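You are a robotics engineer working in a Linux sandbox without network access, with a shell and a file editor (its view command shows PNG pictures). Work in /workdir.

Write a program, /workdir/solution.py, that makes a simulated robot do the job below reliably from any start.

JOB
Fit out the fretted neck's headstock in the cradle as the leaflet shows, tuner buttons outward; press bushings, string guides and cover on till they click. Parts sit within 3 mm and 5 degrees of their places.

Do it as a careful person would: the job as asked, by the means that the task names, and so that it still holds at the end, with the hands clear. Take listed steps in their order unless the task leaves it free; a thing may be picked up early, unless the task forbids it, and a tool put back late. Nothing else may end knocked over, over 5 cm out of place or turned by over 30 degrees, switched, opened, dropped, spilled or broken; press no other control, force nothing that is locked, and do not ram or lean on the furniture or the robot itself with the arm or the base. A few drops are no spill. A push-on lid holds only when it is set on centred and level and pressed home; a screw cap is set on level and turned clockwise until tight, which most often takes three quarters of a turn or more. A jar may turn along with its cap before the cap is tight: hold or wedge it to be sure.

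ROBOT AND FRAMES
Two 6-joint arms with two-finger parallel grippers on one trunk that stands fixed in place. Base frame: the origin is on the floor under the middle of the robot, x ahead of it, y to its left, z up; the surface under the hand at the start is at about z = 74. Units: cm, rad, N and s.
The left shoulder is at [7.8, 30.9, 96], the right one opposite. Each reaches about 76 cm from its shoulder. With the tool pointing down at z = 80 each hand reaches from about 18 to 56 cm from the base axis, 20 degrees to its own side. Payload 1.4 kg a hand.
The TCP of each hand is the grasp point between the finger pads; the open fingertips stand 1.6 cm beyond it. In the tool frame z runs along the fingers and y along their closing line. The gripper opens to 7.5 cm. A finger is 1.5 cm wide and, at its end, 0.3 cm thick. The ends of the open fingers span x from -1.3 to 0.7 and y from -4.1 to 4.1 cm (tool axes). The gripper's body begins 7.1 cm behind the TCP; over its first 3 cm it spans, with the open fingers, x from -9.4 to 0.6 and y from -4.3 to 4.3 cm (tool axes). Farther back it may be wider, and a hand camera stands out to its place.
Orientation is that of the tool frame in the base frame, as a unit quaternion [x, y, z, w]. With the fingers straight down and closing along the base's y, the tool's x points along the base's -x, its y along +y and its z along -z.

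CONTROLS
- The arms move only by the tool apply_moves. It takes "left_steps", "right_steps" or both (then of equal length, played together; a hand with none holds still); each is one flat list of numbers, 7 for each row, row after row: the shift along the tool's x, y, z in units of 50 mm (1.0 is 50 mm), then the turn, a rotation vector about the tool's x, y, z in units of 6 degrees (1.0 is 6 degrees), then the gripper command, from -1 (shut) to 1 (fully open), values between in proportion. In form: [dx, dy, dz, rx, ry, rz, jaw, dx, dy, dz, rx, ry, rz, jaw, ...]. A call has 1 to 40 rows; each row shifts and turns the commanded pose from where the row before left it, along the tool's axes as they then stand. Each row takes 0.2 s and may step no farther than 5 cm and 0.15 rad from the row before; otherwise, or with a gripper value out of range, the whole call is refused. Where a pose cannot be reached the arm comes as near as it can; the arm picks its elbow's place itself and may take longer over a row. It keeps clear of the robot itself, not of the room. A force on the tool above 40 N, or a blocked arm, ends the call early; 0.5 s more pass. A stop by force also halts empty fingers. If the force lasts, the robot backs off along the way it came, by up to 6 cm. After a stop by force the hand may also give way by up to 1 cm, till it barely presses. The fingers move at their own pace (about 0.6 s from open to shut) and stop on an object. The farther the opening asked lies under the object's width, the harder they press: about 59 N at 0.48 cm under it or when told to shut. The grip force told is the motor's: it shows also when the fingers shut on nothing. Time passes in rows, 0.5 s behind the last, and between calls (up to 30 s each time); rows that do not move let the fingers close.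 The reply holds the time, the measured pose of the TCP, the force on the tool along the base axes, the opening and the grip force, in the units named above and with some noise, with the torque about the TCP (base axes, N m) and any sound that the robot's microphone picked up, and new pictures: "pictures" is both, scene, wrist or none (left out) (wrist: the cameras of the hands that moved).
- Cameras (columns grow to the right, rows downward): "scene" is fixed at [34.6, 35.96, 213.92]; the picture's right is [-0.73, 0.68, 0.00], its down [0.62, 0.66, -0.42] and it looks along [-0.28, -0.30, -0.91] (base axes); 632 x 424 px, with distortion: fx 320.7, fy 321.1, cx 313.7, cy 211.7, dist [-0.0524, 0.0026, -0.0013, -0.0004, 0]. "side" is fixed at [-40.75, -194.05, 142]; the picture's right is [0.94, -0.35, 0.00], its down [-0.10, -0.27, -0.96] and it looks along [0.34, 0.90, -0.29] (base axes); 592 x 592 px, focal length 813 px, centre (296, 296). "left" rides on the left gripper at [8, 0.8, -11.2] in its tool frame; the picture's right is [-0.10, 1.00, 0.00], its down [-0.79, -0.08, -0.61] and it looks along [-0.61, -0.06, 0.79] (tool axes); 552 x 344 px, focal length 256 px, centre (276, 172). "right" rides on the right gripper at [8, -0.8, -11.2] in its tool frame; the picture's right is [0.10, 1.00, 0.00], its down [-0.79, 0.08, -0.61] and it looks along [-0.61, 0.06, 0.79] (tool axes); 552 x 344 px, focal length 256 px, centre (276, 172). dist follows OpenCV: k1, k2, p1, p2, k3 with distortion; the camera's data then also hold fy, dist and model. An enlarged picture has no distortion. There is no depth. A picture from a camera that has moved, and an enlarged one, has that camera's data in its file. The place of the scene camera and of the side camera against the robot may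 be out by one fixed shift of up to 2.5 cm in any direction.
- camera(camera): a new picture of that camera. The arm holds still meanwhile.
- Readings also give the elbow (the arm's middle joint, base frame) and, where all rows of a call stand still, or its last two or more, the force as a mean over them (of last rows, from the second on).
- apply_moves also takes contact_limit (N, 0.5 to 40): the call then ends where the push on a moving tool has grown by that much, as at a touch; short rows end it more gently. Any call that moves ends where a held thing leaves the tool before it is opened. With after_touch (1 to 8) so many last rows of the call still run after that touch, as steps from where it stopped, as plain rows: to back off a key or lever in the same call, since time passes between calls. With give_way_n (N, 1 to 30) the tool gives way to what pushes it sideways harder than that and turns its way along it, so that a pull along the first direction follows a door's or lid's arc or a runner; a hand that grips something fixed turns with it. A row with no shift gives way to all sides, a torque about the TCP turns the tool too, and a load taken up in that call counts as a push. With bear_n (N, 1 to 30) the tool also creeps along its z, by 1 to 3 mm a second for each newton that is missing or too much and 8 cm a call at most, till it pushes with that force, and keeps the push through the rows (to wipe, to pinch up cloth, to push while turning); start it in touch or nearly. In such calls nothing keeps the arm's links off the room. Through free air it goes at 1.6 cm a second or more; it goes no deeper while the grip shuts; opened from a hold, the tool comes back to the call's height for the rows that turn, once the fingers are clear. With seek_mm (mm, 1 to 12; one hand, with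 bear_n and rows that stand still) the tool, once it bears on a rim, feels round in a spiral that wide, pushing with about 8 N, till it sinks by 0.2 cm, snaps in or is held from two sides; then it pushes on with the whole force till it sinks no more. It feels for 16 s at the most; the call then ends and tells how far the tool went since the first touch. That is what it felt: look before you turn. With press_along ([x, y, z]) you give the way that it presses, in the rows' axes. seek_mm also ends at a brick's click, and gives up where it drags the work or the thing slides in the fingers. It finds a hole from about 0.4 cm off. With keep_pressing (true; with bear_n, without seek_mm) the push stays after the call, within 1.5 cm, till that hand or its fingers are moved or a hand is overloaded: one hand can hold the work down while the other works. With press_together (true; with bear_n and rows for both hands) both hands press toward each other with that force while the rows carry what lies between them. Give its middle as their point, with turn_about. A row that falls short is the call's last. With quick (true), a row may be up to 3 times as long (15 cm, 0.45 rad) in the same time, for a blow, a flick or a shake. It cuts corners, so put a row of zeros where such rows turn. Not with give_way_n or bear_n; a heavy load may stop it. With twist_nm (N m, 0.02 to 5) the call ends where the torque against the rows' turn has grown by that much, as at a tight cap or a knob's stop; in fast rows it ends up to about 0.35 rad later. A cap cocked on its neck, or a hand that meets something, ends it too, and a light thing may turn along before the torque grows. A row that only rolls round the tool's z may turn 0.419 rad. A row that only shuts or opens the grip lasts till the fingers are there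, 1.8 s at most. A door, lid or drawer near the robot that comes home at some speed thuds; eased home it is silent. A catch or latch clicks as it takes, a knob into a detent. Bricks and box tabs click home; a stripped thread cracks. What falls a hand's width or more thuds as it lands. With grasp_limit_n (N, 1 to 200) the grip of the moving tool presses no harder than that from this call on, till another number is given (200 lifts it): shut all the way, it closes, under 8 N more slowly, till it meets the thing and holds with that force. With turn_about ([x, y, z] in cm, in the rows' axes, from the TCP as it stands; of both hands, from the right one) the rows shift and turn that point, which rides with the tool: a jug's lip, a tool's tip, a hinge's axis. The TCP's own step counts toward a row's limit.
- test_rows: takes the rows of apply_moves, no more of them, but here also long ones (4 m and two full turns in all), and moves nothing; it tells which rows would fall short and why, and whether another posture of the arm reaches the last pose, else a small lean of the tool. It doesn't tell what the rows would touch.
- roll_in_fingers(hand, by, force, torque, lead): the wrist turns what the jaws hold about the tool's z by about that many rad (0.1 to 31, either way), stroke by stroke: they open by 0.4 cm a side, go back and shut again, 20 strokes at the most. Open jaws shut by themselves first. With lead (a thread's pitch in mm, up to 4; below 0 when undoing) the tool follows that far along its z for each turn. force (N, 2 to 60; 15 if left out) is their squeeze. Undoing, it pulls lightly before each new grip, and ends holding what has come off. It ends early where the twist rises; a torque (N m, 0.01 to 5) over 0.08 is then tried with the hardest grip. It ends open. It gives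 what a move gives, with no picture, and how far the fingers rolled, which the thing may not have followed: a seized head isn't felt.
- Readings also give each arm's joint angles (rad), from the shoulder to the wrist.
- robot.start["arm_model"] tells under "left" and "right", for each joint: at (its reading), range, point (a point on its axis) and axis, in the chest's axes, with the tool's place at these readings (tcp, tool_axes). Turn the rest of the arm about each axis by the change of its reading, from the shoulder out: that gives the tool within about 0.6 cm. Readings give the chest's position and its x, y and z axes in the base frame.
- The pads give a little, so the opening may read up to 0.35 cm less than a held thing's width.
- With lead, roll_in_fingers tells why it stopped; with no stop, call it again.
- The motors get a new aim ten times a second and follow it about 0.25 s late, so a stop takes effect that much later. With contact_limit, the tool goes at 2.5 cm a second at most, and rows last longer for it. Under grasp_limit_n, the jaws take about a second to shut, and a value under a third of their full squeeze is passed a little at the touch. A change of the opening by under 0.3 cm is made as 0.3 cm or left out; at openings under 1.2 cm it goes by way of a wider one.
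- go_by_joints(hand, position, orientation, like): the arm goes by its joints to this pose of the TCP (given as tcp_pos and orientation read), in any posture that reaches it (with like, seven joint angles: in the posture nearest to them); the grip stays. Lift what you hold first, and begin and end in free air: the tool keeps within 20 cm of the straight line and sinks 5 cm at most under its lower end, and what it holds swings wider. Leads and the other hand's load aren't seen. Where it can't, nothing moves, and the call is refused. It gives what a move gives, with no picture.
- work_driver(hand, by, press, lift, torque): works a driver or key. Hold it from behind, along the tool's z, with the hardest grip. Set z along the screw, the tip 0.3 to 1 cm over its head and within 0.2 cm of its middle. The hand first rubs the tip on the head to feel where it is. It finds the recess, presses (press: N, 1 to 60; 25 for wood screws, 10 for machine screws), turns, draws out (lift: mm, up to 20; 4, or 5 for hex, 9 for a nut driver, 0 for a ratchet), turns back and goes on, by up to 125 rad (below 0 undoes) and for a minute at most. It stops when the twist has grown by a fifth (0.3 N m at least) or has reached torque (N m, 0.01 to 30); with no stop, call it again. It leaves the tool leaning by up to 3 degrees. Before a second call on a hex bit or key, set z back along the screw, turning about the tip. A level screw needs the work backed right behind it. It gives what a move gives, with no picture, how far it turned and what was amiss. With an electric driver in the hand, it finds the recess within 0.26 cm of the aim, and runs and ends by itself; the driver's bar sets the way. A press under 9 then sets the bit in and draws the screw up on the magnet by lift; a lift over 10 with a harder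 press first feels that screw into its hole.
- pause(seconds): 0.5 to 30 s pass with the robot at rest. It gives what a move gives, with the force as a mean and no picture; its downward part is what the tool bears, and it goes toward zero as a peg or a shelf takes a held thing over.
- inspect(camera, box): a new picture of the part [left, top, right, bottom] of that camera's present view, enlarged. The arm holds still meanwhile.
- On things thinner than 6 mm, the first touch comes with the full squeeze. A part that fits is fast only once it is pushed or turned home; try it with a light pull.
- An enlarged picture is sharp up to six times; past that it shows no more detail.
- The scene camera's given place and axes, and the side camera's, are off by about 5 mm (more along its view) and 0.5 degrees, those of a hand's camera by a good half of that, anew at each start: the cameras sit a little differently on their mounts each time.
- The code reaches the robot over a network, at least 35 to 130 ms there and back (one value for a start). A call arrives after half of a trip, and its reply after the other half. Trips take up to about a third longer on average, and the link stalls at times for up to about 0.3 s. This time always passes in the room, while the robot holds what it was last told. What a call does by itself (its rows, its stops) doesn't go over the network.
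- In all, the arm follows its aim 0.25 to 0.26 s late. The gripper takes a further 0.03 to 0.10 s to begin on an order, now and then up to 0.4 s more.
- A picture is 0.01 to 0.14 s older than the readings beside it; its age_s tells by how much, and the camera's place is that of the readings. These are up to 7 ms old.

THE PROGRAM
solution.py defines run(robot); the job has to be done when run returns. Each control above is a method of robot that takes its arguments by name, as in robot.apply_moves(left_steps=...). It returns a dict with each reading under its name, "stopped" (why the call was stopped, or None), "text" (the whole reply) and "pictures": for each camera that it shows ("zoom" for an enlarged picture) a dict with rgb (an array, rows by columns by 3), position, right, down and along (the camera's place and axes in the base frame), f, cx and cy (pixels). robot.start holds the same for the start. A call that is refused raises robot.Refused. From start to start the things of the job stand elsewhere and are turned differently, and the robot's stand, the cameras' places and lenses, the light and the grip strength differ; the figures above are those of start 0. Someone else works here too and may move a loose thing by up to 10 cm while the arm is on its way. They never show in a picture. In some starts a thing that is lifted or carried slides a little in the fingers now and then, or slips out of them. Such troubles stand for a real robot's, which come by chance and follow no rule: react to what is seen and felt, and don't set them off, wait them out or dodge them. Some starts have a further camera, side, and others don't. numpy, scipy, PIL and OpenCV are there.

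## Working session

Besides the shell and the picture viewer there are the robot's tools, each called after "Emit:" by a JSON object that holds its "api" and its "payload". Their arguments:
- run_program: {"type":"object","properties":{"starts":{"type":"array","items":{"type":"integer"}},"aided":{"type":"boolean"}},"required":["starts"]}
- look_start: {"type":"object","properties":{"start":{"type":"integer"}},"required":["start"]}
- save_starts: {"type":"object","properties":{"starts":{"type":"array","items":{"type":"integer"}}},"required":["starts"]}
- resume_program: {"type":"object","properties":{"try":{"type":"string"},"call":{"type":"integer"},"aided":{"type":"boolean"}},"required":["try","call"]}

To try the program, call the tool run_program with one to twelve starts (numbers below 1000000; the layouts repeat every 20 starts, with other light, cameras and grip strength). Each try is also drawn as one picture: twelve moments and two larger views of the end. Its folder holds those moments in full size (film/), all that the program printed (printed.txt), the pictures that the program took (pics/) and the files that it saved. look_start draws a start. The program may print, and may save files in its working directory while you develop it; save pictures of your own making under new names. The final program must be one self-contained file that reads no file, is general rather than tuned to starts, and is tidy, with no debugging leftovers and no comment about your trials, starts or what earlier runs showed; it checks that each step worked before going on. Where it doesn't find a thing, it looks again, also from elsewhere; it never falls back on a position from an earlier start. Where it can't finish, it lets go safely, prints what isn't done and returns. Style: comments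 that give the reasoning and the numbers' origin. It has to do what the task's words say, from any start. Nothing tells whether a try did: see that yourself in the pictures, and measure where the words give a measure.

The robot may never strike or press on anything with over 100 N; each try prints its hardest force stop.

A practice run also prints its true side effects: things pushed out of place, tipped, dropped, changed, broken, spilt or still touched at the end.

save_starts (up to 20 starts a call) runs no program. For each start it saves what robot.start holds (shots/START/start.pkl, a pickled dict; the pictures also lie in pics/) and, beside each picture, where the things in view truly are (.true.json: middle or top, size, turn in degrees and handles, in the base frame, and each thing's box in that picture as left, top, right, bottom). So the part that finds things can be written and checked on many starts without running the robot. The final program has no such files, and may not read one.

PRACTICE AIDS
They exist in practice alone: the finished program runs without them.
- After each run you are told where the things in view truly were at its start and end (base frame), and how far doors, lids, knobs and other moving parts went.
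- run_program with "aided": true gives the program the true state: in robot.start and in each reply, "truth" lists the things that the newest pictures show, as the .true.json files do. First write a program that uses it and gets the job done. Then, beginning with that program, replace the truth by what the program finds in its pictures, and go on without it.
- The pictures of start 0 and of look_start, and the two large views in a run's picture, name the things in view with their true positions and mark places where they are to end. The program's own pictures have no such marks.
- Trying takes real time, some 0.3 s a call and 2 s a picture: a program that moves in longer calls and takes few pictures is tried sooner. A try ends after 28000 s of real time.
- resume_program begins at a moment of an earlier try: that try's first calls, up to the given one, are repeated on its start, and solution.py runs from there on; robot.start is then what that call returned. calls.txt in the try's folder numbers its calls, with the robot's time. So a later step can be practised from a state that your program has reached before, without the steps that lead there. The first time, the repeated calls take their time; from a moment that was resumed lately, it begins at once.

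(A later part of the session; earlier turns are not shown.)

Emit:
{"api": "run_program", "payload": {"starts": [130,132,134,138,120,126,129,131,1001,1002,1003,1005], "aided": true}}

```text
start 130: the program ran to its end; ended at 1986 s after 1612 calls; force stops 0; side effects: none; picture: runs/025_start130/film.png
truly, at the start (base frame, cm): fretted neck middle [36.1, -29.5, 75.2], turned -90.0 degrees; machine head middle [40.7, 10.9, 75.9], turned -50.0 degrees; machine head middle [32.1, 22.0, 75.9], turned -77.0 degrees; machine head middle [33.7, 14.0, 75.9], turned 27.0 degrees; machine head middle [41.8, 22.5, 75.9], turned 5.0 degrees; machine head middle [30.9, 31.3, 75.9], turned 0.0 degrees; machine head middle [46.5, 31.3, 75.9], turned 31.0 degrees; slotted bone nut middle [42.4, 3.2, 74.6], turned -174.0 degrees; tuner bushing middle [37.3, 21.0, 74.6], turned 174.0 degrees; tuner bushing middle [55.0, 29.6, 74.6], turned 162.0 degrees; tuner bushing middle [35.4, 28.3, 74.6], turned -24.0 degrees; tuner bushing middle [51.4, 31.2, 74.6], turned -33.0 degrees; tuner bushing middle [57.9, 33.9, 74.6], turned 33.0 degrees; tuner bushing middle [32.4, 7.1, 74.6], turned 55.0 degrees; string guide middle [34.2, 33.9, 74.6], turned -113.0 degrees; string guide middle [28.7, 2.1, 74.6], turned -57.0 degrees
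truly, at the end (base frame, cm): fretted neck middle [52.9, -22.5, 78.4], turned -90.0 degrees; machine head middle [56.5, 5.6, 77.9], turned -90.0 degrees; machine head middle [56.5, -2.0, 77.9], turned -90.0 degrees; machine head middle [49.3, 5.6, 77.9], turned 90.0 degrees; machine head middle [49.3, -2.0, 77.9], turned 90.0 degrees; machine head middle [56.5, 1.8, 77.9], turned -90.0 degrees; machine head middle [49.3, 1.8, 77.9], turned 90.0 degrees; slotted bone nut middle [52.7, -7.5, 79.6], turned -90.0 degrees; tuner bushing middle [50.5, 1.7, 78.3], turned 161.0 degrees; tuner bushing middle [55.3, 1.7, 78.3], turned 128.0 degrees; tuner bushing middle [50.5, 5.5, 78.3], turned -54.0 degrees; tuner bushing middle [55.3, -2.1, 78.3], turned -59.0 degrees; tuner bushing middle [55.3, 5.5, 78.3], turned -10.0 degrees; tuner bushing middle [50.5, -2.1, 78.3], turned 24.0 degrees; string guide middle [54.1, -0.2, 78.6], turned -137.0 degrees; string guide middle [51.7, -0.2, 78.6], turned 163.0 degrees
Setback: the machine head is not where it was
Setback: the string guide is not where it was
Setback: the nut is not where it was
All parts are fitted.
1612 562

start 132: the program ran to its end; ended at 2856 s after 2379 calls; force stops 1, the hardest at 40 N; side effects: none; picture: runs/025_start132/film.png
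truly, at the start (base frame, cm): fretted neck middle [35.8, -41.0, 75.3], turned -91.0 degrees; machine head middle [40.9, 0.9, 75.9], turned 55.0 degrees; machine head middle [34.2, -2.8, 75.9], turned 97.0 degrees; machine head middle [36.3, 13.7, 75.9], turned 177.0 degrees; machine head middle [32.4, 21.5, 75.9], turned -97.0 degrees; machine head middle [41.4, 17.3, 75.9], turned -119.0 degrees; machine head middle [36.5, 7.9, 75.9], turned -100.0 degrees; slotted bone nut middle [36.9, 28.2, 74.6], turned 139.0 degrees; tuner bushing middle [42.1, 27.5, 74.6], turned -139.0 degrees; tuner bushing middle [49.2, 25.3, 74.6], turned -69.0 degrees; tuner bushing middle [54.4, 25.1, 74.6], turned 164.0 degrees; tuner bushing middle [52.3, 9.1, 74.6], turned 64.0 degrees; tuner bushing middle [58.1, 26.0, 74.6], turned 6.0 degrees; tuner bushing middle [41.4, 12.4, 74.6], turned 37.0 degrees; string guide middle [40.0, -4.6, 74.6], turned 43.0 degrees; string guide middle [39.6, 24.0, 74.6], turned -166.0 degrees
truly, at the end (base frame, cm): fretted neck middle [52.7, -28.1, 78.4], turned -89.0 degrees; machine head middle [48.6, -3.9, 77.9], turned 91.0 degrees; machine head middle [48.7, -7.7, 77.9], turned 91.0 degrees; machine head middle [48.5, -0.1, 77.9], turned 91.0 degrees; machine head middle [55.7, 0.0, 77.9], turned -89.0 degrees; machine head middle [55.8, -3.8, 77.9], turned -89.0 degrees; machine head middle [55.9, -7.5, 77.9], turned -89.0 degrees; slotted bone nut middle [52.3, -13.1, 79.6], turned -89.0 degrees; tuner bushing middle [54.6, -3.7, 78.3], turned -150.0 degrees; tuner bushing middle [49.7, 0.0, 78.3], turned -98.0 degrees; tuner bushing middle [49.8, -3.8, 78.3], turned 149.0 degrees; tuner bushing middle [54.7, -7.5, 78.3], turned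 37.0 degrees; tuner bushing middle [54.5, 0.0, 78.3], turned -22.0 degrees; tuner bushing middle [49.9, -7.6, 78.3], turned 22.0 degrees; string guide middle [53.4, -5.7, 78.6], turned 149.0 degrees; string guide middle [51.0, -5.7, 78.6], turned -172.0 degrees
Setback: the machine head is not where it was
Setback: the right arm: stopped in row 2 (right hand): the force on the tool passed its limit at 40 N (the readings are from after the stop); the commanded pose is now the measured one
Setback: the cover is not where it was
Setback: the cover did not go in
Setback: the nut is not in its seat
All parts are fitted.
2379 781

start 134: the program ran to its end; ended at 2621 s after 2010 calls; force stops 1, the hardest at 40 N; side effects: none; picture: runs/025_start134/film.png
truly, at the start (base frame, cm): fretted neck middle [38.7, -21.7, 75.3], turned -89.0 degrees; machine head middle [30.7, 38.0, 75.9], turned 118.0 degrees; machine head middle [37.4, 40.7, 75.9], turned -17.0 degrees; machine head middle [38.8, 16.8, 75.9], turned 11.0 degrees; machine head middle [37.5, 33.9, 75.9], turned -63.0 degrees; machine head middle [42.4, 26.6, 75.9], turned 89.0 degrees; machine head middle [34.2, 26.7, 75.9], turned 4.0 degrees; slotted bone nut middle [40.8, 21.8, 74.6], turned 114.0 degrees; tuner bushing middle [33.6, 16.5, 74.6], turned -152.0 degrees; tuner bushing middle [58.6, 42.0, 74.6], turned -95.0 degrees; tuner bushing middle [42.5, 33.6, 74.6], turned 128.0 degrees; tuner bushing middle [42.0, 41.1, 74.6], turned 28.0 degrees; tuner bushing middle [47.8, 24.6, 74.6], turned -40.0 degrees; tuner bushing middle [33.1, 42.4, 74.6], turned 27.0 degrees; string guide middle [46.5, 40.0, 74.6], turned 96.0 degrees; string guide middle [30.2, 31.0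, 74.6], turned -64.0 degrees
truly, at the end (base frame, cm): fretted neck middle [52.9, -12.5, 78.4], turned -90.0 degrees; machine head middle [49.3, 15.6, 77.9], turned 90.0 degrees; machine head middle [56.5, 8.0, 77.9], turned -90.0 degrees; machine head middle [49.2, 8.0, 77.9], turned 89.0 degrees; machine head middle [56.5, 15.6, 77.9], turned -90.0 degrees; machine head middle [49.2, 11.8, 77.9], turned 89.0 degrees; machine head middle [56.5, 11.8, 77.9], turned -90.0 degrees; slotted bone nut middle [40.8, 21.8, 74.6], turned 114.0 degrees; tuner bushing middle [50.5, 15.6, 78.3], turned -112.0 degrees; tuner bushing middle [55.3, 8.0, 78.3], turned -110.0 degrees; tuner bushing middle [55.3, 15.6, 78.3], turned 144.0 degrees; tuner bushing middle [50.5, 8.0, 78.3], turned 5.0 degrees; tuner bushing middle [55.3, 11.8, 78.3], turned 67.0 degrees; tuner bushing middle [50.5, 11.8, 78.3], turned -20.0 degrees; string guide middle [51.7, 9.9, 78.6], turned 146.0 degrees; truss rod cover middle [33.3, 6.9, 74.7], turned -180.0 degrees
Setback: the left arm: stopped in row 6 (left hand): the held thing left the tool; the commanded pose is now the measured one
Setback: the string guide is not where it was
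Setback: the cover is not where it was
Not done: 1 x cover, 1 x nut
2010 589

start 138: the program ran to its end; ended at 1749 s after 1374 calls; force stops 0; side effects: none; picture: runs/025_start138/film.png
truly, at the start (base frame, cm): fretted neck middle [40.0, -31.3, 75.3], turned -89.0 degrees; machine head middle [33.3, 14.2, 75.9], turned -126.0 degrees; machine head middle [33.1, 30.5, 75.9], turned -35.0 degrees; machine head middle [35.9, 5.0, 75.9], turned -162.0 degrees; machine head middle [56.9, 30.6, 75.9], turned -18.0 degrees; machine head middle [32.2, -13.2, 75.9], turned -178.0 degrees; machine head middle [41.9, 12.6, 75.9], turned 125.0 degrees; slotted bone nut middle [38.7, 26.5, 74.6], turned 180.0 degrees; tuner bushing middle [31.1, 24.2, 74.6], turned 121.0 degrees; tuner bushing middle [33.0, 0.1, 74.6], turned -74.0 degrees; tuner bushing middle [55.8, 15.0, 74.7], turned -160.0 degrees; tuner bushing middle [28.7, 20.5, 74.6], turned 150.0 degrees; tuner bushing middle [46.5, 30.9, 74.6], turned -2.0 degrees; tuner bushing middle [42.9, 5.2, 74.6], turned 59.0 degrees; string guide middle [41.2, 17.8, 74.6], turned 2.0 degrees; string guide middle [36.9, 20.8, 74.6], turned 96.0 degrees
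truly, at the end (base frame, cm): fretted neck middle [52.8, -22.5, 78.4], turned -90.0 degrees; machine head middle [56.5, 5.6, 77.9], turned -90.0 degrees; machine head middle [56.5, 1.8, 77.9], turned -90.0 degrees; machine head middle [49.3, -2.0, 77.9], turned 90.0 degrees; machine head middle [56.5, -2.0, 77.9], turned -90.0 degrees; machine head middle [49.3, 1.7, 77.9], turned 90.0 degrees; machine head middle [49.3, 5.6, 77.9], turned 90.0 degrees; slotted bone nut middle [52.7, -7.5, 79.6], turned -91.0 degrees; tuner bushing middle [50.4, 1.8, 78.3], turned 130.0 degrees; tuner bushing middle [50.5, 5.6, 78.3], turned -58.0 degrees; tuner bushing middle [55.2, 1.8, 78.3], turned -23.0 degrees; tuner bushing middle [55.2, -2.0, 78.3], turned 120.0 degrees; tuner bushing middle [55.3, 5.6, 78.3], turned -31.0 degrees; tuner bushing middle [50.4, -2.0, 78.3], turned 53.0 degrees; string guide middle [51.6, -0.1, 78.6], turned 165.0 degrees; string guide middle [54.0, -0.1, 78.6], turned 103.0 degrees
All parts are fitted.
1374 480

start 120: the program ran to its end; ended at 2149 s after 1679 calls; force stops 0; side effects: none; picture: runs/025_start120/film.png
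truly, at the start (base frame, cm): fretted neck middle [33.9, -36.1, 75.3], turned -88.0 degrees; machine head middle [33.2, 12.6, 75.9], turned 84.0 degrees; machine head middle [23.9, -0.7, 75.9], turned -11.0 degrees; machine head middle [28.1, 2.1, 75.9], turned 6.0 degrees; machine head middle [28.9, 7.5, 75.9], turned 118.0 degrees; machine head middle [38.9, 12.7, 75.9], turned 175.0 degrees; machine head middle [37.0, 7.5, 75.9], turned -92.0 degrees; slotted bone nut middle [27.6, 16.6, 74.6], turned -170.0 degrees; tuner bushing middle [53.2, 13.9, 76.0], turned 82.0 degrees; tuner bushing middle [33.0, 18.6, 74.6], turned -13.0 degrees; tuner bushing middle [30.5, 26.6, 74.6], turned 153.0 degrees; tuner bushing middle [47.9, 18.3, 76.0], turned -47.0 degrees; tuner bushing middle [35.8, -0.4, 74.6], turned -67.0 degrees; tuner bushing middle [38.4, 23.0, 74.6], turned 98.0 degrees; string guide middle [24.0, -15.7, 74.6], turned 45.0 degrees; truss rod cover middle [55.3, 25.2, 74.6], turned 61.0 degrees
truly, at the end (base frame, cm): fretted neck middle [47.8, -27.5, 78.4], turned -90.0 degrees; machine head middle [44.3, 0.6, 77.9], turned 90.0 degrees; machine head middle [51.5, -3.3, 77.9], turned -90.0 degrees; machine head middle [44.3, -3.2, 77.9], turned 89.0 degrees; machine head middle [44.3, -7.0, 77.9], turned 89.0 degrees; machine head middle [51.5, 0.6, 77.9], turned -90.0 degrees; machine head middle [51.4, -7.1, 77.9], turned -90.0 degrees; slotted bone nut middle [47.8, -12.6, 79.6], turned 90.0 degrees; tuner bushing middle [50.3, -3.3, 78.3], turned 68.0 degrees; tuner bushing middle [45.5, 0.5, 78.3], turned -25.0 degrees; tuner bushing middle [50.3, -7.1, 78.3], turned 164.0 degrees; tuner bushing middle [45.5, -3.3, 78.3], turned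 -73.0 degrees; tuner bushing middle [45.5, -7.1, 78.3], turned -67.0 degrees; tuner bushing middle [50.3, 0.5, 78.3], turned 83.0 degrees; string guide middle [49.1, -5.2, 78.6], turned 135.0 degrees; string guide middle [46.7, -5.2, 78.6], turned -105.0 degrees
Setback: the machine head is not where it was
Setback: the fingers did not get round the string guide
Setback: the string guide is not where it was
All parts are fitted.
1679 536

start 126: the program ran to its end; ended at 1697 s after 1391 calls; force stops 0; side effects: none; picture: runs/025_start126/film.png
truly, at the start (base frame, cm): fretted neck middle [31.9, -40.8, 75.3], turned -85.0 degrees; machine head middle [33.1, 18.3, 75.9], turned -153.0 degrees; machine head middle [26.6, 12.2, 75.9], turned 179.0 degrees; machine head middle [27.1, 6.4, 75.9], turned -69.0 degrees; machine head middle [32.8, -0.2, 75.9], turned 69.0 degrees; machine head middle [43.7, 24.8, 75.9], turned -84.0 degrees; machine head middle [34.5, 6.8, 75.9], turned -87.0 degrees; slotted bone nut middle [40.1, 15.3, 76.0], turned -136.0 degrees; tuner bushing middle [51.8, 27.9, 74.6], turned 131.0 degrees; tuner bushing middle [43.3, 28.6, 74.6], turned -76.0 degrees; tuner bushing middle [46.1, 10.4, 76.0], turned 46.0 degrees; tuner bushing middle [55.6, 23.4, 74.6], turned 35.0 degrees; string guide middle [50.2, 22.8, 74.6], turned -167.0 degrees; string guide middle [38.7, 22.9, 74.6], turned -172.0 degrees; truss rod cover middle [47.4, 16.0, 76.1], turned 106.0 degrees; bushing block middle [46.6, 13.8, 75.1], turned -88.0 degrees
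truly, at the end (base frame, cm): fretted neck middle [47.9, -27.6, 78.4], turned -90.0 degrees; machine head middle [51.5, 0.5, 77.9], turned -90.0 degrees; machine head middle [44.3, -3.3, 77.9], turned 90.0 degrees; machine head middle [51.5, -7.1, 77.9], turned -90.0 degrees; machine head middle [44.3, -7.1, 77.9], turned 90.0 degrees; machine head middle [44.3, 0.5, 77.9], turned 90.0 degrees; machine head middle [51.5, -3.3, 77.9], turned -90.0 degrees; slotted bone nut middle [47.9, -12.6, 79.6], turned -90.0 degrees; tuner bushing middle [45.5, -3.3, 78.3], turned 68.0 degrees; tuner bushing middle [50.3, -3.3, 78.3], turned 173.0 degrees; tuner bushing middle [45.5, -7.1, 78.3], turned -112.0 degrees; tuner bushing middle [45.5, 0.5, 78.3], turned 25.0 degrees; tuner bushing middle [50.3, 0.5, 78.3], turned 85.0 degrees; tuner bushing middle [50.3, -7.1, 78.3], turned 4.0 degrees; string guide middle [49.1, -5.2, 78.6], turned 155.0 degrees; string guide middle [46.7, -5.2, 78.6], turned 151.0 degrees
All parts are fitted.
1391 460

start 129: the program ran to its end; ended at 1936 s after 1511 calls; force stops 0; side effects: none; picture: runs/025_start129/film.png
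truly, at the start (base frame, cm): fretted neck middle [34.2, -29.5, 75.3], turned -88.0 degrees; machine head middle [30.0, 23.7, 75.9], turned -106.0 degrees; machine head middle [27.4, 14.0, 75.9], turned 97.0 degrees; machine head middle [39.9, 35.2, 75.9], turned -170.0 degrees; machine head middle [31.4, 35.9, 75.9], turned -117.0 degrees; machine head middle [35.2, 11.0, 75.9], turned -141.0 degrees; machine head middle [53.6, 36.2, 75.9], turned 176.0 degrees; slotted bone nut middle [24.4, 23.0, 74.6], turned -29.0 degrees; tuner bushing middle [25.4, -2.7, 74.6], turned 57.0 degrees; tuner bushing middle [48.9, 22.8, 76.0], turned 124.0 degrees; tuner bushing middle [38.5, 6.0, 74.6], turned 140.0 degrees; tuner bushing middle [30.8, 28.5, 74.6], turned -94.0 degrees; tuner bushing middle [38.4, 29.0, 74.6], turned 2.0 degrees; tuner bushing middle [55.0, 24.4, 76.0], turned -117.0 degrees; string guide middle [45.2, 34.2, 74.6], turned 86.0 degrees; string guide middle [32.7, 18.1, 74.6], turned -83.0 degrees
truly, at the end (base frame, cm): fretted neck middle [47.8, -17.5, 78.4], turned -90.0 degrees; machine head middle [51.5, 6.8, 77.9], turned -90.0 degrees; machine head middle [44.2, 10.6, 77.9], turned 90.0 degrees; machine head middle [44.2, 6.9, 77.9], turned 88.0 degrees; machine head middle [44.2, 3.0, 77.9], turned 90.0 degrees; machine head middle [51.4, 10.6, 77.9], turned -89.0 degrees; machine head middle [51.5, 3.0, 77.9], turned -90.0 degrees; slotted bone nut middle [47.7, -2.4, 79.6], turned 90.0 degrees; tuner bushing middle [45.4, 6.8, 78.3], turned 87.0 degrees; tuner bushing middle [45.4, 10.6, 78.3], turned 110.0 degrees; tuner bushing middle [45.4, 3.0, 78.3], turned 124.0 degrees; tuner bushing middle [50.2, 10.6, 78.3], turned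 -107.0 degrees; tuner bushing middle [50.2, 6.8, 78.3], turned -45.0 degrees; tuner bushing middle [50.2, 3.0, 78.3], turned -73.0 degrees; string guide middle [49.0, 4.9, 78.6], turned -157.0 degrees; string guide middle [46.6, 4.9, 78.6], turned -150.0 degrees
All parts are fitted.
1511 480

start 131: the program ran to its end; ended at 1948 s after 1502 calls; force stops 0; side effects: none; picture: runs/025_start131/film.png
truly, at the start (base frame, cm): fretted neck middle [25.1, -30.9, 75.3], turned -87.0 degrees; machine head middle [23.9, 23.2, 75.9], turned 11.0 degrees; machine head middle [21.8, 5.1, 75.9], turned -112.0 degrees; machine head middle [29.9, 18.3, 75.9], turned -103.0 degrees; machine head middle [28.8, 30.2, 75.9], turned 167.0 degrees; machine head middle [30.6, 24.7, 75.9], turned -73.0 degrees; machine head middle [30.3, 13.3, 75.9], turned -93.0 degrees; slotted bone nut middle [40.6, 30.7, 74.6], turned -108.0 degrees; tuner bushing middle [37.5, 20.6, 76.0], turned -45.0 degrees; tuner bushing middle [45.6, 14.3, 74.6], turned -153.0 degrees; tuner bushing middle [50.4, 29.6, 74.6], turned 175.0 degrees; tuner bushing middle [36.0, 30.8, 74.6], turned 30.0 degrees; tuner bushing middle [29.2, 3.8, 74.6], turned -12.0 degrees; tuner bushing middle [45.9, 28.2, 74.6], turned 102.0 degrees; string guide middle [22.7, 29.1, 74.6], turned 38.0 degrees; truss rod cover middle [20.2, 13.2, 74.6], turned 95.0 degrees
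truly, at the end (base frame, cm): fretted neck middle [42.7, -22.5, 78.4], turned -90.0 degrees; machine head middle [39.2, 1.8, 77.9], turned 90.0 degrees; machine head middle [39.2, -2.0, 77.9], turned 90.0 degrees; machine head middle [46.4, -2.0, 77.9], turned -90.0 degrees; machine head middle [39.2, 5.6, 77.9], turned 90.0 degrees; machine head middle [46.4, 5.6, 77.9], turned -90.0 degrees; machine head middle [46.4, 1.8, 77.9], turned -90.0 degrees; slotted bone nut middle [42.7, -7.5, 79.6], turned -90.0 degrees; tuner bushing middle [40.4, 1.8, 78.3], turned -89.0 degrees; tuner bushing middle [45.2, 1.7, 78.3], turned -98.0 degrees; tuner bushing middle [40.4, -2.0, 78.3], turned 113.0 degrees; tuner bushing middle [45.2, -2.1, 78.3], turned 168.0 degrees; tuner bushing middle [40.4, 5.6, 78.3], turned -7.0 degrees; tuner bushing middle [45.2, 5.5, 78.3], turned 28.0 degrees; string guide middle [44.0, -0.2, 78.6], turned 169.0 degrees; string guide middle [41.6, -0.1, 78.6], turned 148.0 degrees
Setback: the machine head is not where it was
Setback: the bushing is not where it was
All parts are fitted.
1502 507

start 1001: the program ran to its end; ended at 1359 s after 1042 calls; force stops 0; side effects: none; picture: runs/025_start1001/film.png
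truly, at the start (base frame, cm): fretted neck middle [44.5, -25.0, 75.3], turned -89.0 degrees; machine head middle [39.0, 12.1, 75.9], turned -12.0 degrees; machine head middle [56.6, 35.7, 75.9], turned 48.0 degrees; machine head middle [36.0, -2.6, 75.9], turned -26.0 degrees; machine head middle [65.0, 35.6, 75.9], turned 130.0 degrees; machine head middle [43.5, 24.7, 75.9], turned 116.0 degrees; machine head middle [45.7, 31.4, 75.9], turned 167.0 degrees; slotted bone nut middle [61.3, 23.8, 76.0], turned -144.0 degrees; tuner bushing middle [37.4, 27.5, 74.6], turned -29.0 degrees; tuner bushing middle [40.8, 17.4, 74.6], turned -146.0 degrees; tuner bushing middle [46.4, 37.1, 74.6], turned -39.0 degrees; tuner bushing middle [57.6, 22.4, 76.0], turned -169.0 degrees; tuner bushing middle [34.9, 15.4, 74.6], turned -48.0 degrees; tuner bushing middle [44.5, 16.8, 74.6], turned -145.0 degrees; string guide middle [38.4, 21.2, 74.6], turned 159.0 degrees; string guide middle [35.8, 3.8, 74.6], turned -150.0 degrees
truly, at the end (base frame, cm): fretted neck middle [44.5, -25.0, 75.3], turned -89.0 degrees; machine head middle [61.5, 10.6, 77.9], turned -91.0 degrees; machine head middle [54.1, 6.8, 77.9], turned 91.0 degrees; machine head middle [56.8, 4.4, 77.4], turned -137.0 degrees; machine head middle [54.2, 2.9, 77.9], turned 90.0 degrees; machine head middle [54.1, 10.6, 77.9], turned 90.0 degrees; machine head middle [38.9, 9.7, 75.0], turned -55.0 degrees; slotted bone nut middle [61.3, 23.8, 76.0], turned -144.0 degrees; tuner bushing middle [40.8, 17.4, 74.6], turned -146.0 degrees; tuner bushing middle [57.6, 22.4, 76.0], turned -169.0 degrees; tuner bushing middle [34.9, 15.4, 74.6], turned -48.0 degrees; tuner bushing middle [44.5, 16.8, 74.6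], turned -145.0 degrees; string guide middle [38.4, 21.2, 74.6], turned 159.0 degrees; string guide middle [35.8, 3.8, 74.6], turned -150.0 degrees; truss rod cover middle [45.7, 11.7, 74.6], turned 125.0 degrees; bushing block middle [59.2, 26.0, 75.1], turned -90.0 degrees
Setback: the held thing left the tool
Setback: the held thing left the tool
Setback: the held thing left the tool
Not done: 2 x machine head, 1 x neck, 6 x bushing, 2 x string guide, 1 x cover, 1 x nut
1042 287

start 1002: the program ran to its end; ended at 2289 s after 1833 calls; force stops 0; side effects: none; picture: runs/025_start1002/film.png
truly, at the start (base frame, cm): fretted neck middle [39.0, -32.3, 75.3], turned -89.0 degrees; machine head middle [55.5, 31.0, 75.9], turned -21.0 degrees; machine head middle [38.3, 26.1, 75.9], turned -65.0 degrees; machine head middle [40.3, 13.4, 75.9], turned -89.0 degrees; machine head middle [45.9, 21.3, 75.9], turned 134.0 degrees; machine head middle [39.5, 17.6, 75.9], turned 77.0 degrees; machine head middle [45.0, 7.5, 75.9], turned 52.0 degrees; slotted bone nut middle [50.5, 31.7, 74.6], turned -154.0 degrees; tuner bushing middle [33.7, 16.4, 74.6], turned -119.0 degrees; tuner bushing middle [65.5, 29.7, 74.6], turned 37.0 degrees; tuner bushing middle [45.2, 12.7, 74.6], turned 90.0 degrees; tuner bushing middle [53.3, 27.0, 74.6], turned 20.0 degrees; string guide middle [60.7, 30.7, 74.6], turned 118.0 degrees; string guide middle [35.2, 21.7, 74.6], turned 147.0 degrees; truss rod cover middle [36.3, 6.6, 74.6], turned 48.0 degrees; neck cradle middle [57.8, -23.0, 76.2], turned -90.0 degrees
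truly, at the end (base frame, cm): fretted neck middle [57.8, -22.6, 78.4], turned -90.0 degrees; machine head middle [61.4, -2.1, 77.9], turned -90.0 degrees; machine head middle [61.5, 1.7, 77.9], turned -90.0 degrees; machine head middle [61.5, 5.5, 77.9], turned -90.0 degrees; machine head middle [54.3, 1.8, 77.9], turned 90.0 degrees; machine head middle [54.3, -2.1, 77.9], turned 90.0 degrees; machine head middle [54.3, 5.6, 77.9], turned 90.0 degrees; slotted bone nut middle [50.5, 31.7, 74.6], turned -154.0 degrees; tuner bushing middle [55.5, 5.5, 78.3], turned -114.0 degrees; tuner bushing middle [55.5, -2.1, 78.3], turned 149.0 degrees; tuner bushing middle [60.3, 5.5, 78.3], turned -68.0 degrees; tuner bushing middle [55.5, 1.7, 78.3], turned 61.0 degrees; tuner bushing middle [44.5, 10.1, 74.6], turned 156.0 degrees; tuner bushing middle [60.3, -2.1, 78.3], turned -37.0 degrees; string guide middle [60.7, 30.7, 74.6], turned 118.0 degrees; truss rod cover middle [36.3, 6.6, 74.6], turned 48.0 degrees
Setback: the held thing left the tool
Setback: the bushing is not where it was
Setback: the bushing is not where it was
Setback: the fingers did not get round the bushing
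Setback: the bushing is not where it was
Setback: the fingers did not get round the bushing
Setback: the fingers did not get round the bushing
Setback: the fingers did not get round the bushing
Setback: the bushing is not where it was
Setback: the fingers did not get round the bushing
Setback: the held thing left the tool
Setback: the held thing left the tool
Not done: 1 x bushing, 2 x string guide, 1 x cover, 1 x nut
1833 546

start 1003: the program ran to its end; ended at 2520 s after 2077 calls; force stops 0; side effects: none; picture: runs/025_start1003/film.png
truly, at the start (base frame, cm): fretted neck middle [37.0, -34.5, 75.3], turned -90.0 degrees; machine head middle [38.5, 17.7, 75.9], turned 66.0 degrees; machine head middle [42.4, 25.8, 75.9], turned -34.0 degrees; machine head middle [40.6, 0.2, 75.9], turned 92.0 degrees; machine head middle [38.9, 11.4, 75.9], turned 117.0 degrees; machine head middle [28.7, 3.7, 75.9], turned 173.0 degrees; machine head middle [34.8, 6.7, 75.9], turned 86.0 degrees; slotted bone nut middle [55.0, 14.4, 76.0], turned 6.0 degrees; tuner bushing middle [58.5, 23.5, 74.6], turned -115.0 degrees; tuner bushing middle [29.6, 26.5, 74.6], turned 173.0 degrees; tuner bushing middle [34.1, 0.7, 74.6], turned 164.0 degrees; tuner bushing middle [43.5, -5.9, 74.6], turned 27.0 degrees; tuner bushing middle [31.0, 23.1, 74.6], turned 84.0 degrees; tuner bushing middle [50.6, 11.7, 76.0], turned -117.0 degrees; string guide middle [50.8, 24.9, 74.6], turned 147.0 degrees; string guide middle [42.9, 5.1, 74.6], turned 65.0 degrees
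truly, at the end (base frame, cm): fretted neck middle [52.9, -27.5, 78.4], turned -90.0 degrees; machine head middle [56.5, -7.0, 77.9], turned -90.0 degrees; machine head middle [56.5, 0.6, 77.9], turned -90.0 degrees; machine head middle [49.3, -3.2, 77.9], turned 90.0 degrees; machine head middle [49.3, 0.6, 77.9], turned 90.0 degrees; machine head middle [56.5, -3.2, 77.9], turned -90.0 degrees; machine head middle [49.3, -7.0, 77.9], turned 90.0 degrees; slotted bone nut middle [55.0, 14.4, 76.0], turned 6.0 degrees; tuner bushing middle [55.3, 0.6, 78.3], turned -131.0 degrees; tuner bushing middle [50.5, -3.2, 78.3], turned 139.0 degrees; tuner bushing middle [50.5, -7.0, 78.3], turned 8.0 degrees; tuner bushing middle [50.5, 0.6, 78.3], turned -134.0 degrees; string guide middle [54.1, -5.1, 78.6], turned 134.0 degrees; string guide middle [51.7, -5.1, 78.6], turned 92.0 degrees; truss rod cover middle [33.1, 14.3, 74.6], turned 140.0 degrees; neck cradle middle [52.8, -28.0, 76.2], turned -90.0 degrees
Setback: the held thing left the tool
Setback: the string guide is not where it was
Setback: the held thing left the tool
Setback: the fingers did not get round the cover
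Not done: 1 x cover, 1 x nut
2077 592

start 1005: the program ran to its end; ended at 1753 s after 1447 calls; force stops 0; side effects: none; picture: runs/025_start1005/film.png
truly, at the start (base frame, cm): fretted neck middle [25.8, -31.1, 75.3], turned -89.0 degrees; machine head middle [29.2, 25.6, 75.9], turned 142.0 degrees; machine head middle [20.7, 22.3, 75.9], turned 112.0 degrees; machine head middle [22.0, 30.7, 75.9], turned -176.0 degrees; machine head middle [23.8, 13.4, 75.9], turned -47.0 degrees; machine head middle [36.6, 29.4, 75.9], turned 90.0 degrees; machine head middle [48.1, 32.2, 75.9], turned -149.0 degrees; slotted bone nut middle [47.0, 25.2, 76.0], turned 86.0 degrees; tuner bushing middle [33.4, -5.0, 74.6], turned -178.0 degrees; tuner bushing middle [29.4, 7.6, 74.6], turned -77.0 degrees; tuner bushing middle [43.3, 33.5, 74.6], turned 149.0 degrees; tuner bushing middle [34.6, 20.9, 74.6], turned 32.0 degrees; tuner bushing middle [33.0, 8.8, 74.6], turned -154.0 degrees; tuner bushing middle [25.0, 6.9, 74.6], turned 77.0 degrees; string guide middle [45.0, 14.3, 74.6], turned 160.0 degrees; string guide middle [29.3, 16.7, 74.6], turned 36.0 degrees
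truly, at the end (base frame, cm): fretted neck middle [42.8, -22.5, 78.4], turned -90.0 degrees; machine head middle [39.2, -2.0, 77.9], turned 90.0 degrees; machine head middle [46.4, -2.0, 77.9], turned -90.0 degrees; machine head middle [39.3, 5.6, 77.9], turned 91.0 degrees; machine head middle [46.4, 5.6, 77.9], turned -90.0 degrees; machine head middle [39.2, 1.8, 77.9], turned 89.0 degrees; machine head middle [46.5, 1.8, 77.9], turned -90.0 degrees; slotted bone nut middle [42.7, -7.5, 79.6], turned 89.0 degrees; tuner bushing middle [45.2, 5.6, 78.3], turned -130.0 degrees; tuner bushing middle [45.2, -2.0, 78.3], turned -140.0 degrees; tuner bushing middle [40.4, 5.6, 78.3], turned 137.0 degrees; tuner bushing middle [45.2, 1.8, 78.3], turned -4.0 degrees; tuner bushing middle [40.4, 1.8, 78.3], turned -126.0 degrees; tuner bushing middle [40.4, -2.0, 78.3], turned 17.0 degrees; string guide middle [41.6, -0.1, 78.6], turned 114.0 degrees; string guide middle [44.0, -0.1, 78.6], turned 129.0 degrees
Setback: the held thing left the tool
Setback: no clear way for the left arm
Setback: no clear way for the left arm
Setback: the string guide is not where it was
All parts are fitted.
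1447 463
```

```bash
cd /workdir/dev && for s in 134 1001 1002 1003; do echo == $s; grep "PLAN\|SETBACK\|DROP\|STOPPED\|TAKEN" ../runs/025_start$s/log.txt | sed 's/ cpu[0-9]*//; s/  */ /g; s/machine head/MH/; s/\[ /[/g' | tail -n 33 | head -n 15 | cut -c1-140; done
```

```text
== 134
[c1136 p394] PLAN string guide [29.8 31.4 74.6] left cost 8.1 hold 0 yaw -246 pitch -20 open 2.2 STOPOVER [32.8 15.6 74.1]
[c1165 p400] PLAN string guide [33. 14.5 74.6] left cost 3.0 hold 0 yaw -80 pitch -35 open 2.2 seat [-1.9 -1.2 0.6]
[c1171 p401] SETBACK the string guide is not where it was [33.041 14.536 74.585]
[c1187 p406] take_in [32.5 13.8 74.8] TAKEN string guide w3.3 s0.61 tilt89 lev1 shown1.00
[c1190 p409] PLAN string guide [32.4 14.1 74.6] right cost 8.0 hold 0 yaw 99 pitch 20 open 2.2 STOPOVER [33.9 0.2 74.1]
[c1219 p414] PLAN string guide [33.2 -0.6 74.6] left cost 3.2 hold 0 yaw -140 pitch -35 open 2.2 seat [-1.9 -1.2 0.6]
[c1307 p442] PLAN cover [60.6 24.3 74.8] left cost 8.6 hold -1 yaw -66 pitch 40 open 3.7 STOPOVER [32.6 -7.7 74.3]
[c1339 p448] SETBACK the cover is not in the fingers as it was [32.947 -7.886 76.676]
[c1345 p448] PLAN cover [33.2 -8.3 74.8] left cost 24.7 hold 1 yaw -38 pitch 10 open 4.4 STOPOVER [32.6 7.4 74.3]
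[c1351 p449] SETBACK the cover is not where it was [33.236 -8.301 74.784]
[c1376 p457] take_in [33.5 -8.9 74.8] TAKEN cover w10.0 s0.81 tilt91 lev1 shown1.00
[c1378 p459] PLAN cover [33.2 -7.8 74.9] right cost 25.1 hold 1 yaw 24 pitch -15 open 4.4 STOPOVER [32.6 6.5 74.3]
[c1409 p465] PLAN cover [33. 6.9 74.8] left cost 24.7 hold 1 yaw 50 pitch 0 open 4.4 STOPOVER [32.5 14.8 74.3]
[c1437 p471] PLAN cover [32.8 14.6 74.8] left cost 24.6 hold 1 yaw -30 pitch 0 open 4.4 STOPOVER [33. 7.6 74.3]
[c1464 p477] PLAN cover [33. 7. 74.8] right cost 24.6 hold 1 yaw 90 pitch 5 open 4.4 STOPOVER [33. 7.6 74.3]
== 1001
[c241 p92] PLAN MH [36.2 -2.7 74.8] left cost 1.6 hold 0 yaw 240 pitch 30 open 1.6 seat [-3.8 2.4 2. ]
[c263 p96] DROP MH [41.5 -0.6 78.6]
[c284 p102] take_in [41.4 1.7 76.2] TAKEN MH w17.7 s0.71 tilt0 lev1 shown1.00
[c284 p102] PLAN MH [39.1 12. 74.8] left cost 1.8 hold 0 yaw 60 pitch 30 open 1.6 seat [3.8 -2.4 2. ]
[c344 p121] PLAN MH [55.1 7.7 77. ] left cost 1.8 hold 0 yaw 15 pitch 30 open 1.6 seat [0. 2.4 2. ]
[c383 p137] PLAN MH [65.1 37.2 74.8] left cost 2.2 hold 0 yaw 345 pitch 35 open 1.6 seat [-3.8 2.4 2. ]
[c433 p154] PLAN MH [41.6 -0.1 76.2] left cost 2.5 hold 0 yaw 45 pitch 35 open 1.6 seat [0. -2.4 2. ]
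[c451 p158] DROP MH [55.2 6.2 81.5]
[c471 p164] take_in [56.4 6.2 77.2] TAKEN MH w17.5 s0.76 tilt90 lev1 shown0.95
[c472 p165] PLAN MH [53.3 15.5 77. ] left cost 0.3 hold -1 yaw -42 pitch 15 open 5.5 STOPOVER [38.3 12.3 75. ]
[c500 p169] PLAN MH [38.4 11.4 75.1] left cost 25.0 hold 0 yaw -55 pitch 5 open 1.6 STOPOVER [38. 12.2 75. ]
[c525 p174] PLAN MH [38.4 11.2 75. ] left cost 24.4 hold 0 yaw -40 pitch 0 open 1.6 STOPOVER [37.8 12.1 75. ]
[c547 p179] PLAN MH [38.2 11.3 75. ] left cost 24.4 hold 0 yaw -20 pitch 0 open 1.6 STOPOVER [37.8 12.1 75. ]
[c570 p184] PLAN MH [38.2 11.4 75. ] left cost 24.4 hold 0 yaw -20 pitch 0 open 1.6 STOPOVER [37.8 12. 75. ]
[c592 p189] PLAN MH [38.3 11.3 75. ] left cost 24.4 hold 0 yaw -20 pitch 0 open 1.6 STOPOVER [37.8 12.1 75. ]
== 1002
[c1215 p404] PLAN bushing [50.3 5.1 74.7] left cost 20.1 hold 1 yaw -141 pitch 15 open 1.7 STOPOVER [44.2 9.7 74.4]
[c1228 p408] SETBACK the fingers did not get round the bushing [50.277 5.066 74.705]
[c1244 p412] PLAN bushing [50.3 5.1 74.7] right cost 16.2 hold 1 yaw 38 pitch 40 open 1.7 STOPOVER [38.2 -2.3 74.4]
[c1257 p415] SETBACK the fingers did not get round the bushing [50.171 4.989 74.665]
[c1273 p420] take_in [53.5 -3.1 77.2] TAKEN string guide w0.5 s0.45 tilt91 lev1 shown0.79
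[c1274 p421] PLAN bushing [50.2 5. 74.6] left cost 14.0 hold 1 yaw 39 pitch 35 open 1.7 STOPOVER [45. 11. 74.4]
[c1287 p424] SETBACK the fingers did not get round the bushing [50.217 5.022 74.653]
[c1302 p428] PLAN bushing [50.2 5. 74.6] left cost 19.9 hold 1 yaw -140 pitch -35 open 1.7 STOPOVER [44.2 9.7 74.4]
[c1314 p431] SETBACK the bushing is not where it was [50.243 4.999 74.643]
[c1331 p436] take_in [50. 5.3 74.8] TAKEN bushing w5.8 s0.73 tilt70 lev1 shown1.00
[c1331 p436] PLAN bushing [49.8 5.5 74.7] left cost 13.9 hold 0 yaw -52 pitch 25 open 2.0 STOPOVER [44.2 9.7 74.4]
[c1339 p439] SETBACK the fingers did not get round the bushing [49.824 5.501 74.692]
[c1354 p443] PLAN bushing [49.8 5.5 74.7] left cost 13.9 hold 1 yaw 38 pitch 15 open 1.7 STOPOVER [45. 11. 74.4]
[c1377 p448] PLAN bushing [44.7 10.3 74.7] left cost 2.8 hold 0 yaw -120 pitch -35 open 2.5 seat [0. -2.4 0.6]
[c1398 p453] DROP bushing [53.4 5.6 84. ]
== 1003
[c1206 p404] PLAN string guide [39.5 3.2 74.6] left cost 10.9 hold 0 yaw -31 pitch 0 open 2.2 STOPOVER [32.8 0.2 74.2]
[c1230 p410] PLAN string guide [33.6 -0.6 74.6] right cost 5.5 hold 0 yaw -40 pitch -30 open 2.2 seat [-1.9 -1.2 0.6]
[c1236 p411] SETBACK the string guide is not where it was [33.601 -0.568 74.608]
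[c1255 p416] take_in [34.2 -0.7 74.8] TAKEN string guide w2.9 s0.54 tilt89 lev1 shown1.00
[c1255 p416] PLAN string guide [34. -0.5 74.6] left cost 10.6 hold 0 yaw -43 pitch -5 open 2.2 STOPOVER [32.8 7.7 74.2]
[c1282 p421] PLAN string guide [33.6 7.1 74.6] right cost 5.3 hold 0 yaw -40 pitch -30 open 2.2 seat [-1.9 -1.2 0.6]
[c1367 p448] PLAN cover [61. 12.2 76.1] left cost 8.4 hold 1 yaw -45 pitch 35 open 4.4 STOPOVER [33.6 -8.1 74. ]
[c1385 p452] DROP cover [45.5 0.4 81.3]
[c1403 p457] take_in [42.9 -5.6 74.8] TAKEN cover w14.6 s0.75 tilt179 lev1 shown1.00
[c1403 p457] PLAN cover [43.4 -4.6 74.4] right cost 26.9 hold 0 yaw 78 pitch 5 open 2.4 STOPOVER [33.7 -0.6 75.2]
[c1437 p463] PLAN cover [33.6 -0.6 74.4] right cost 26.7 hold 0 yaw 40 pitch 0 open 2.4 STOPOVER [33.7 -0.6 75.2]
[c1478 p470] PLAN cover [33.6 -0.8 74.4] right cost 26.7 hold 0 yaw 40 pitch 0 open 2.4 STOPOVER [33.7 -0.6 75.2]
[c1509 p476] PLAN cover [33.7 -0.6 74.4] right cost 26.8 hold 0 yaw 40 pitch 0 open 2.4 STOPOVER [33.7 -0.6 75.2]
[c1535 p482] PLAN cover [33.5 -0.6 74.4] right cost 26.8 hold 0 yaw 40 pitch 0 open 2.4 STOPOVER [33.7 -0.6 75.2]
[c1565 p488] PLAN cover [33.5 -0.7 74.4] right cost 26.8 hold 0 yaw 40 pitch 0 open 2.4 STOPOVER [33.7 -0.6 75.2]
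```

```bash
cd /workdir && cp -r src bak/src_run025 && ls && wc -l src/*.py
```

```text
an.py
an2.py
ba0.py
ba1.pkl
ba1.py
bak
body.py
build.sh
cams0.pkl
dev
em.py
lay.py
meas.py
mk.sh
mont.py
pics
rect.py
runs
shots
solution.py
src
start0
tri.py
v
   115 src/1_maths.py
   286 src/2_shapes.py
   251 src/3_vision.py
   394 src/4_arm.py
   444 src/5_scene.py
   157 src/6_evidence.py
   222 src/7_survey.py
   245 src/8_plan.py
   265 src/9a_hands.py
   203 src/9b_job.py
  2582 total
```

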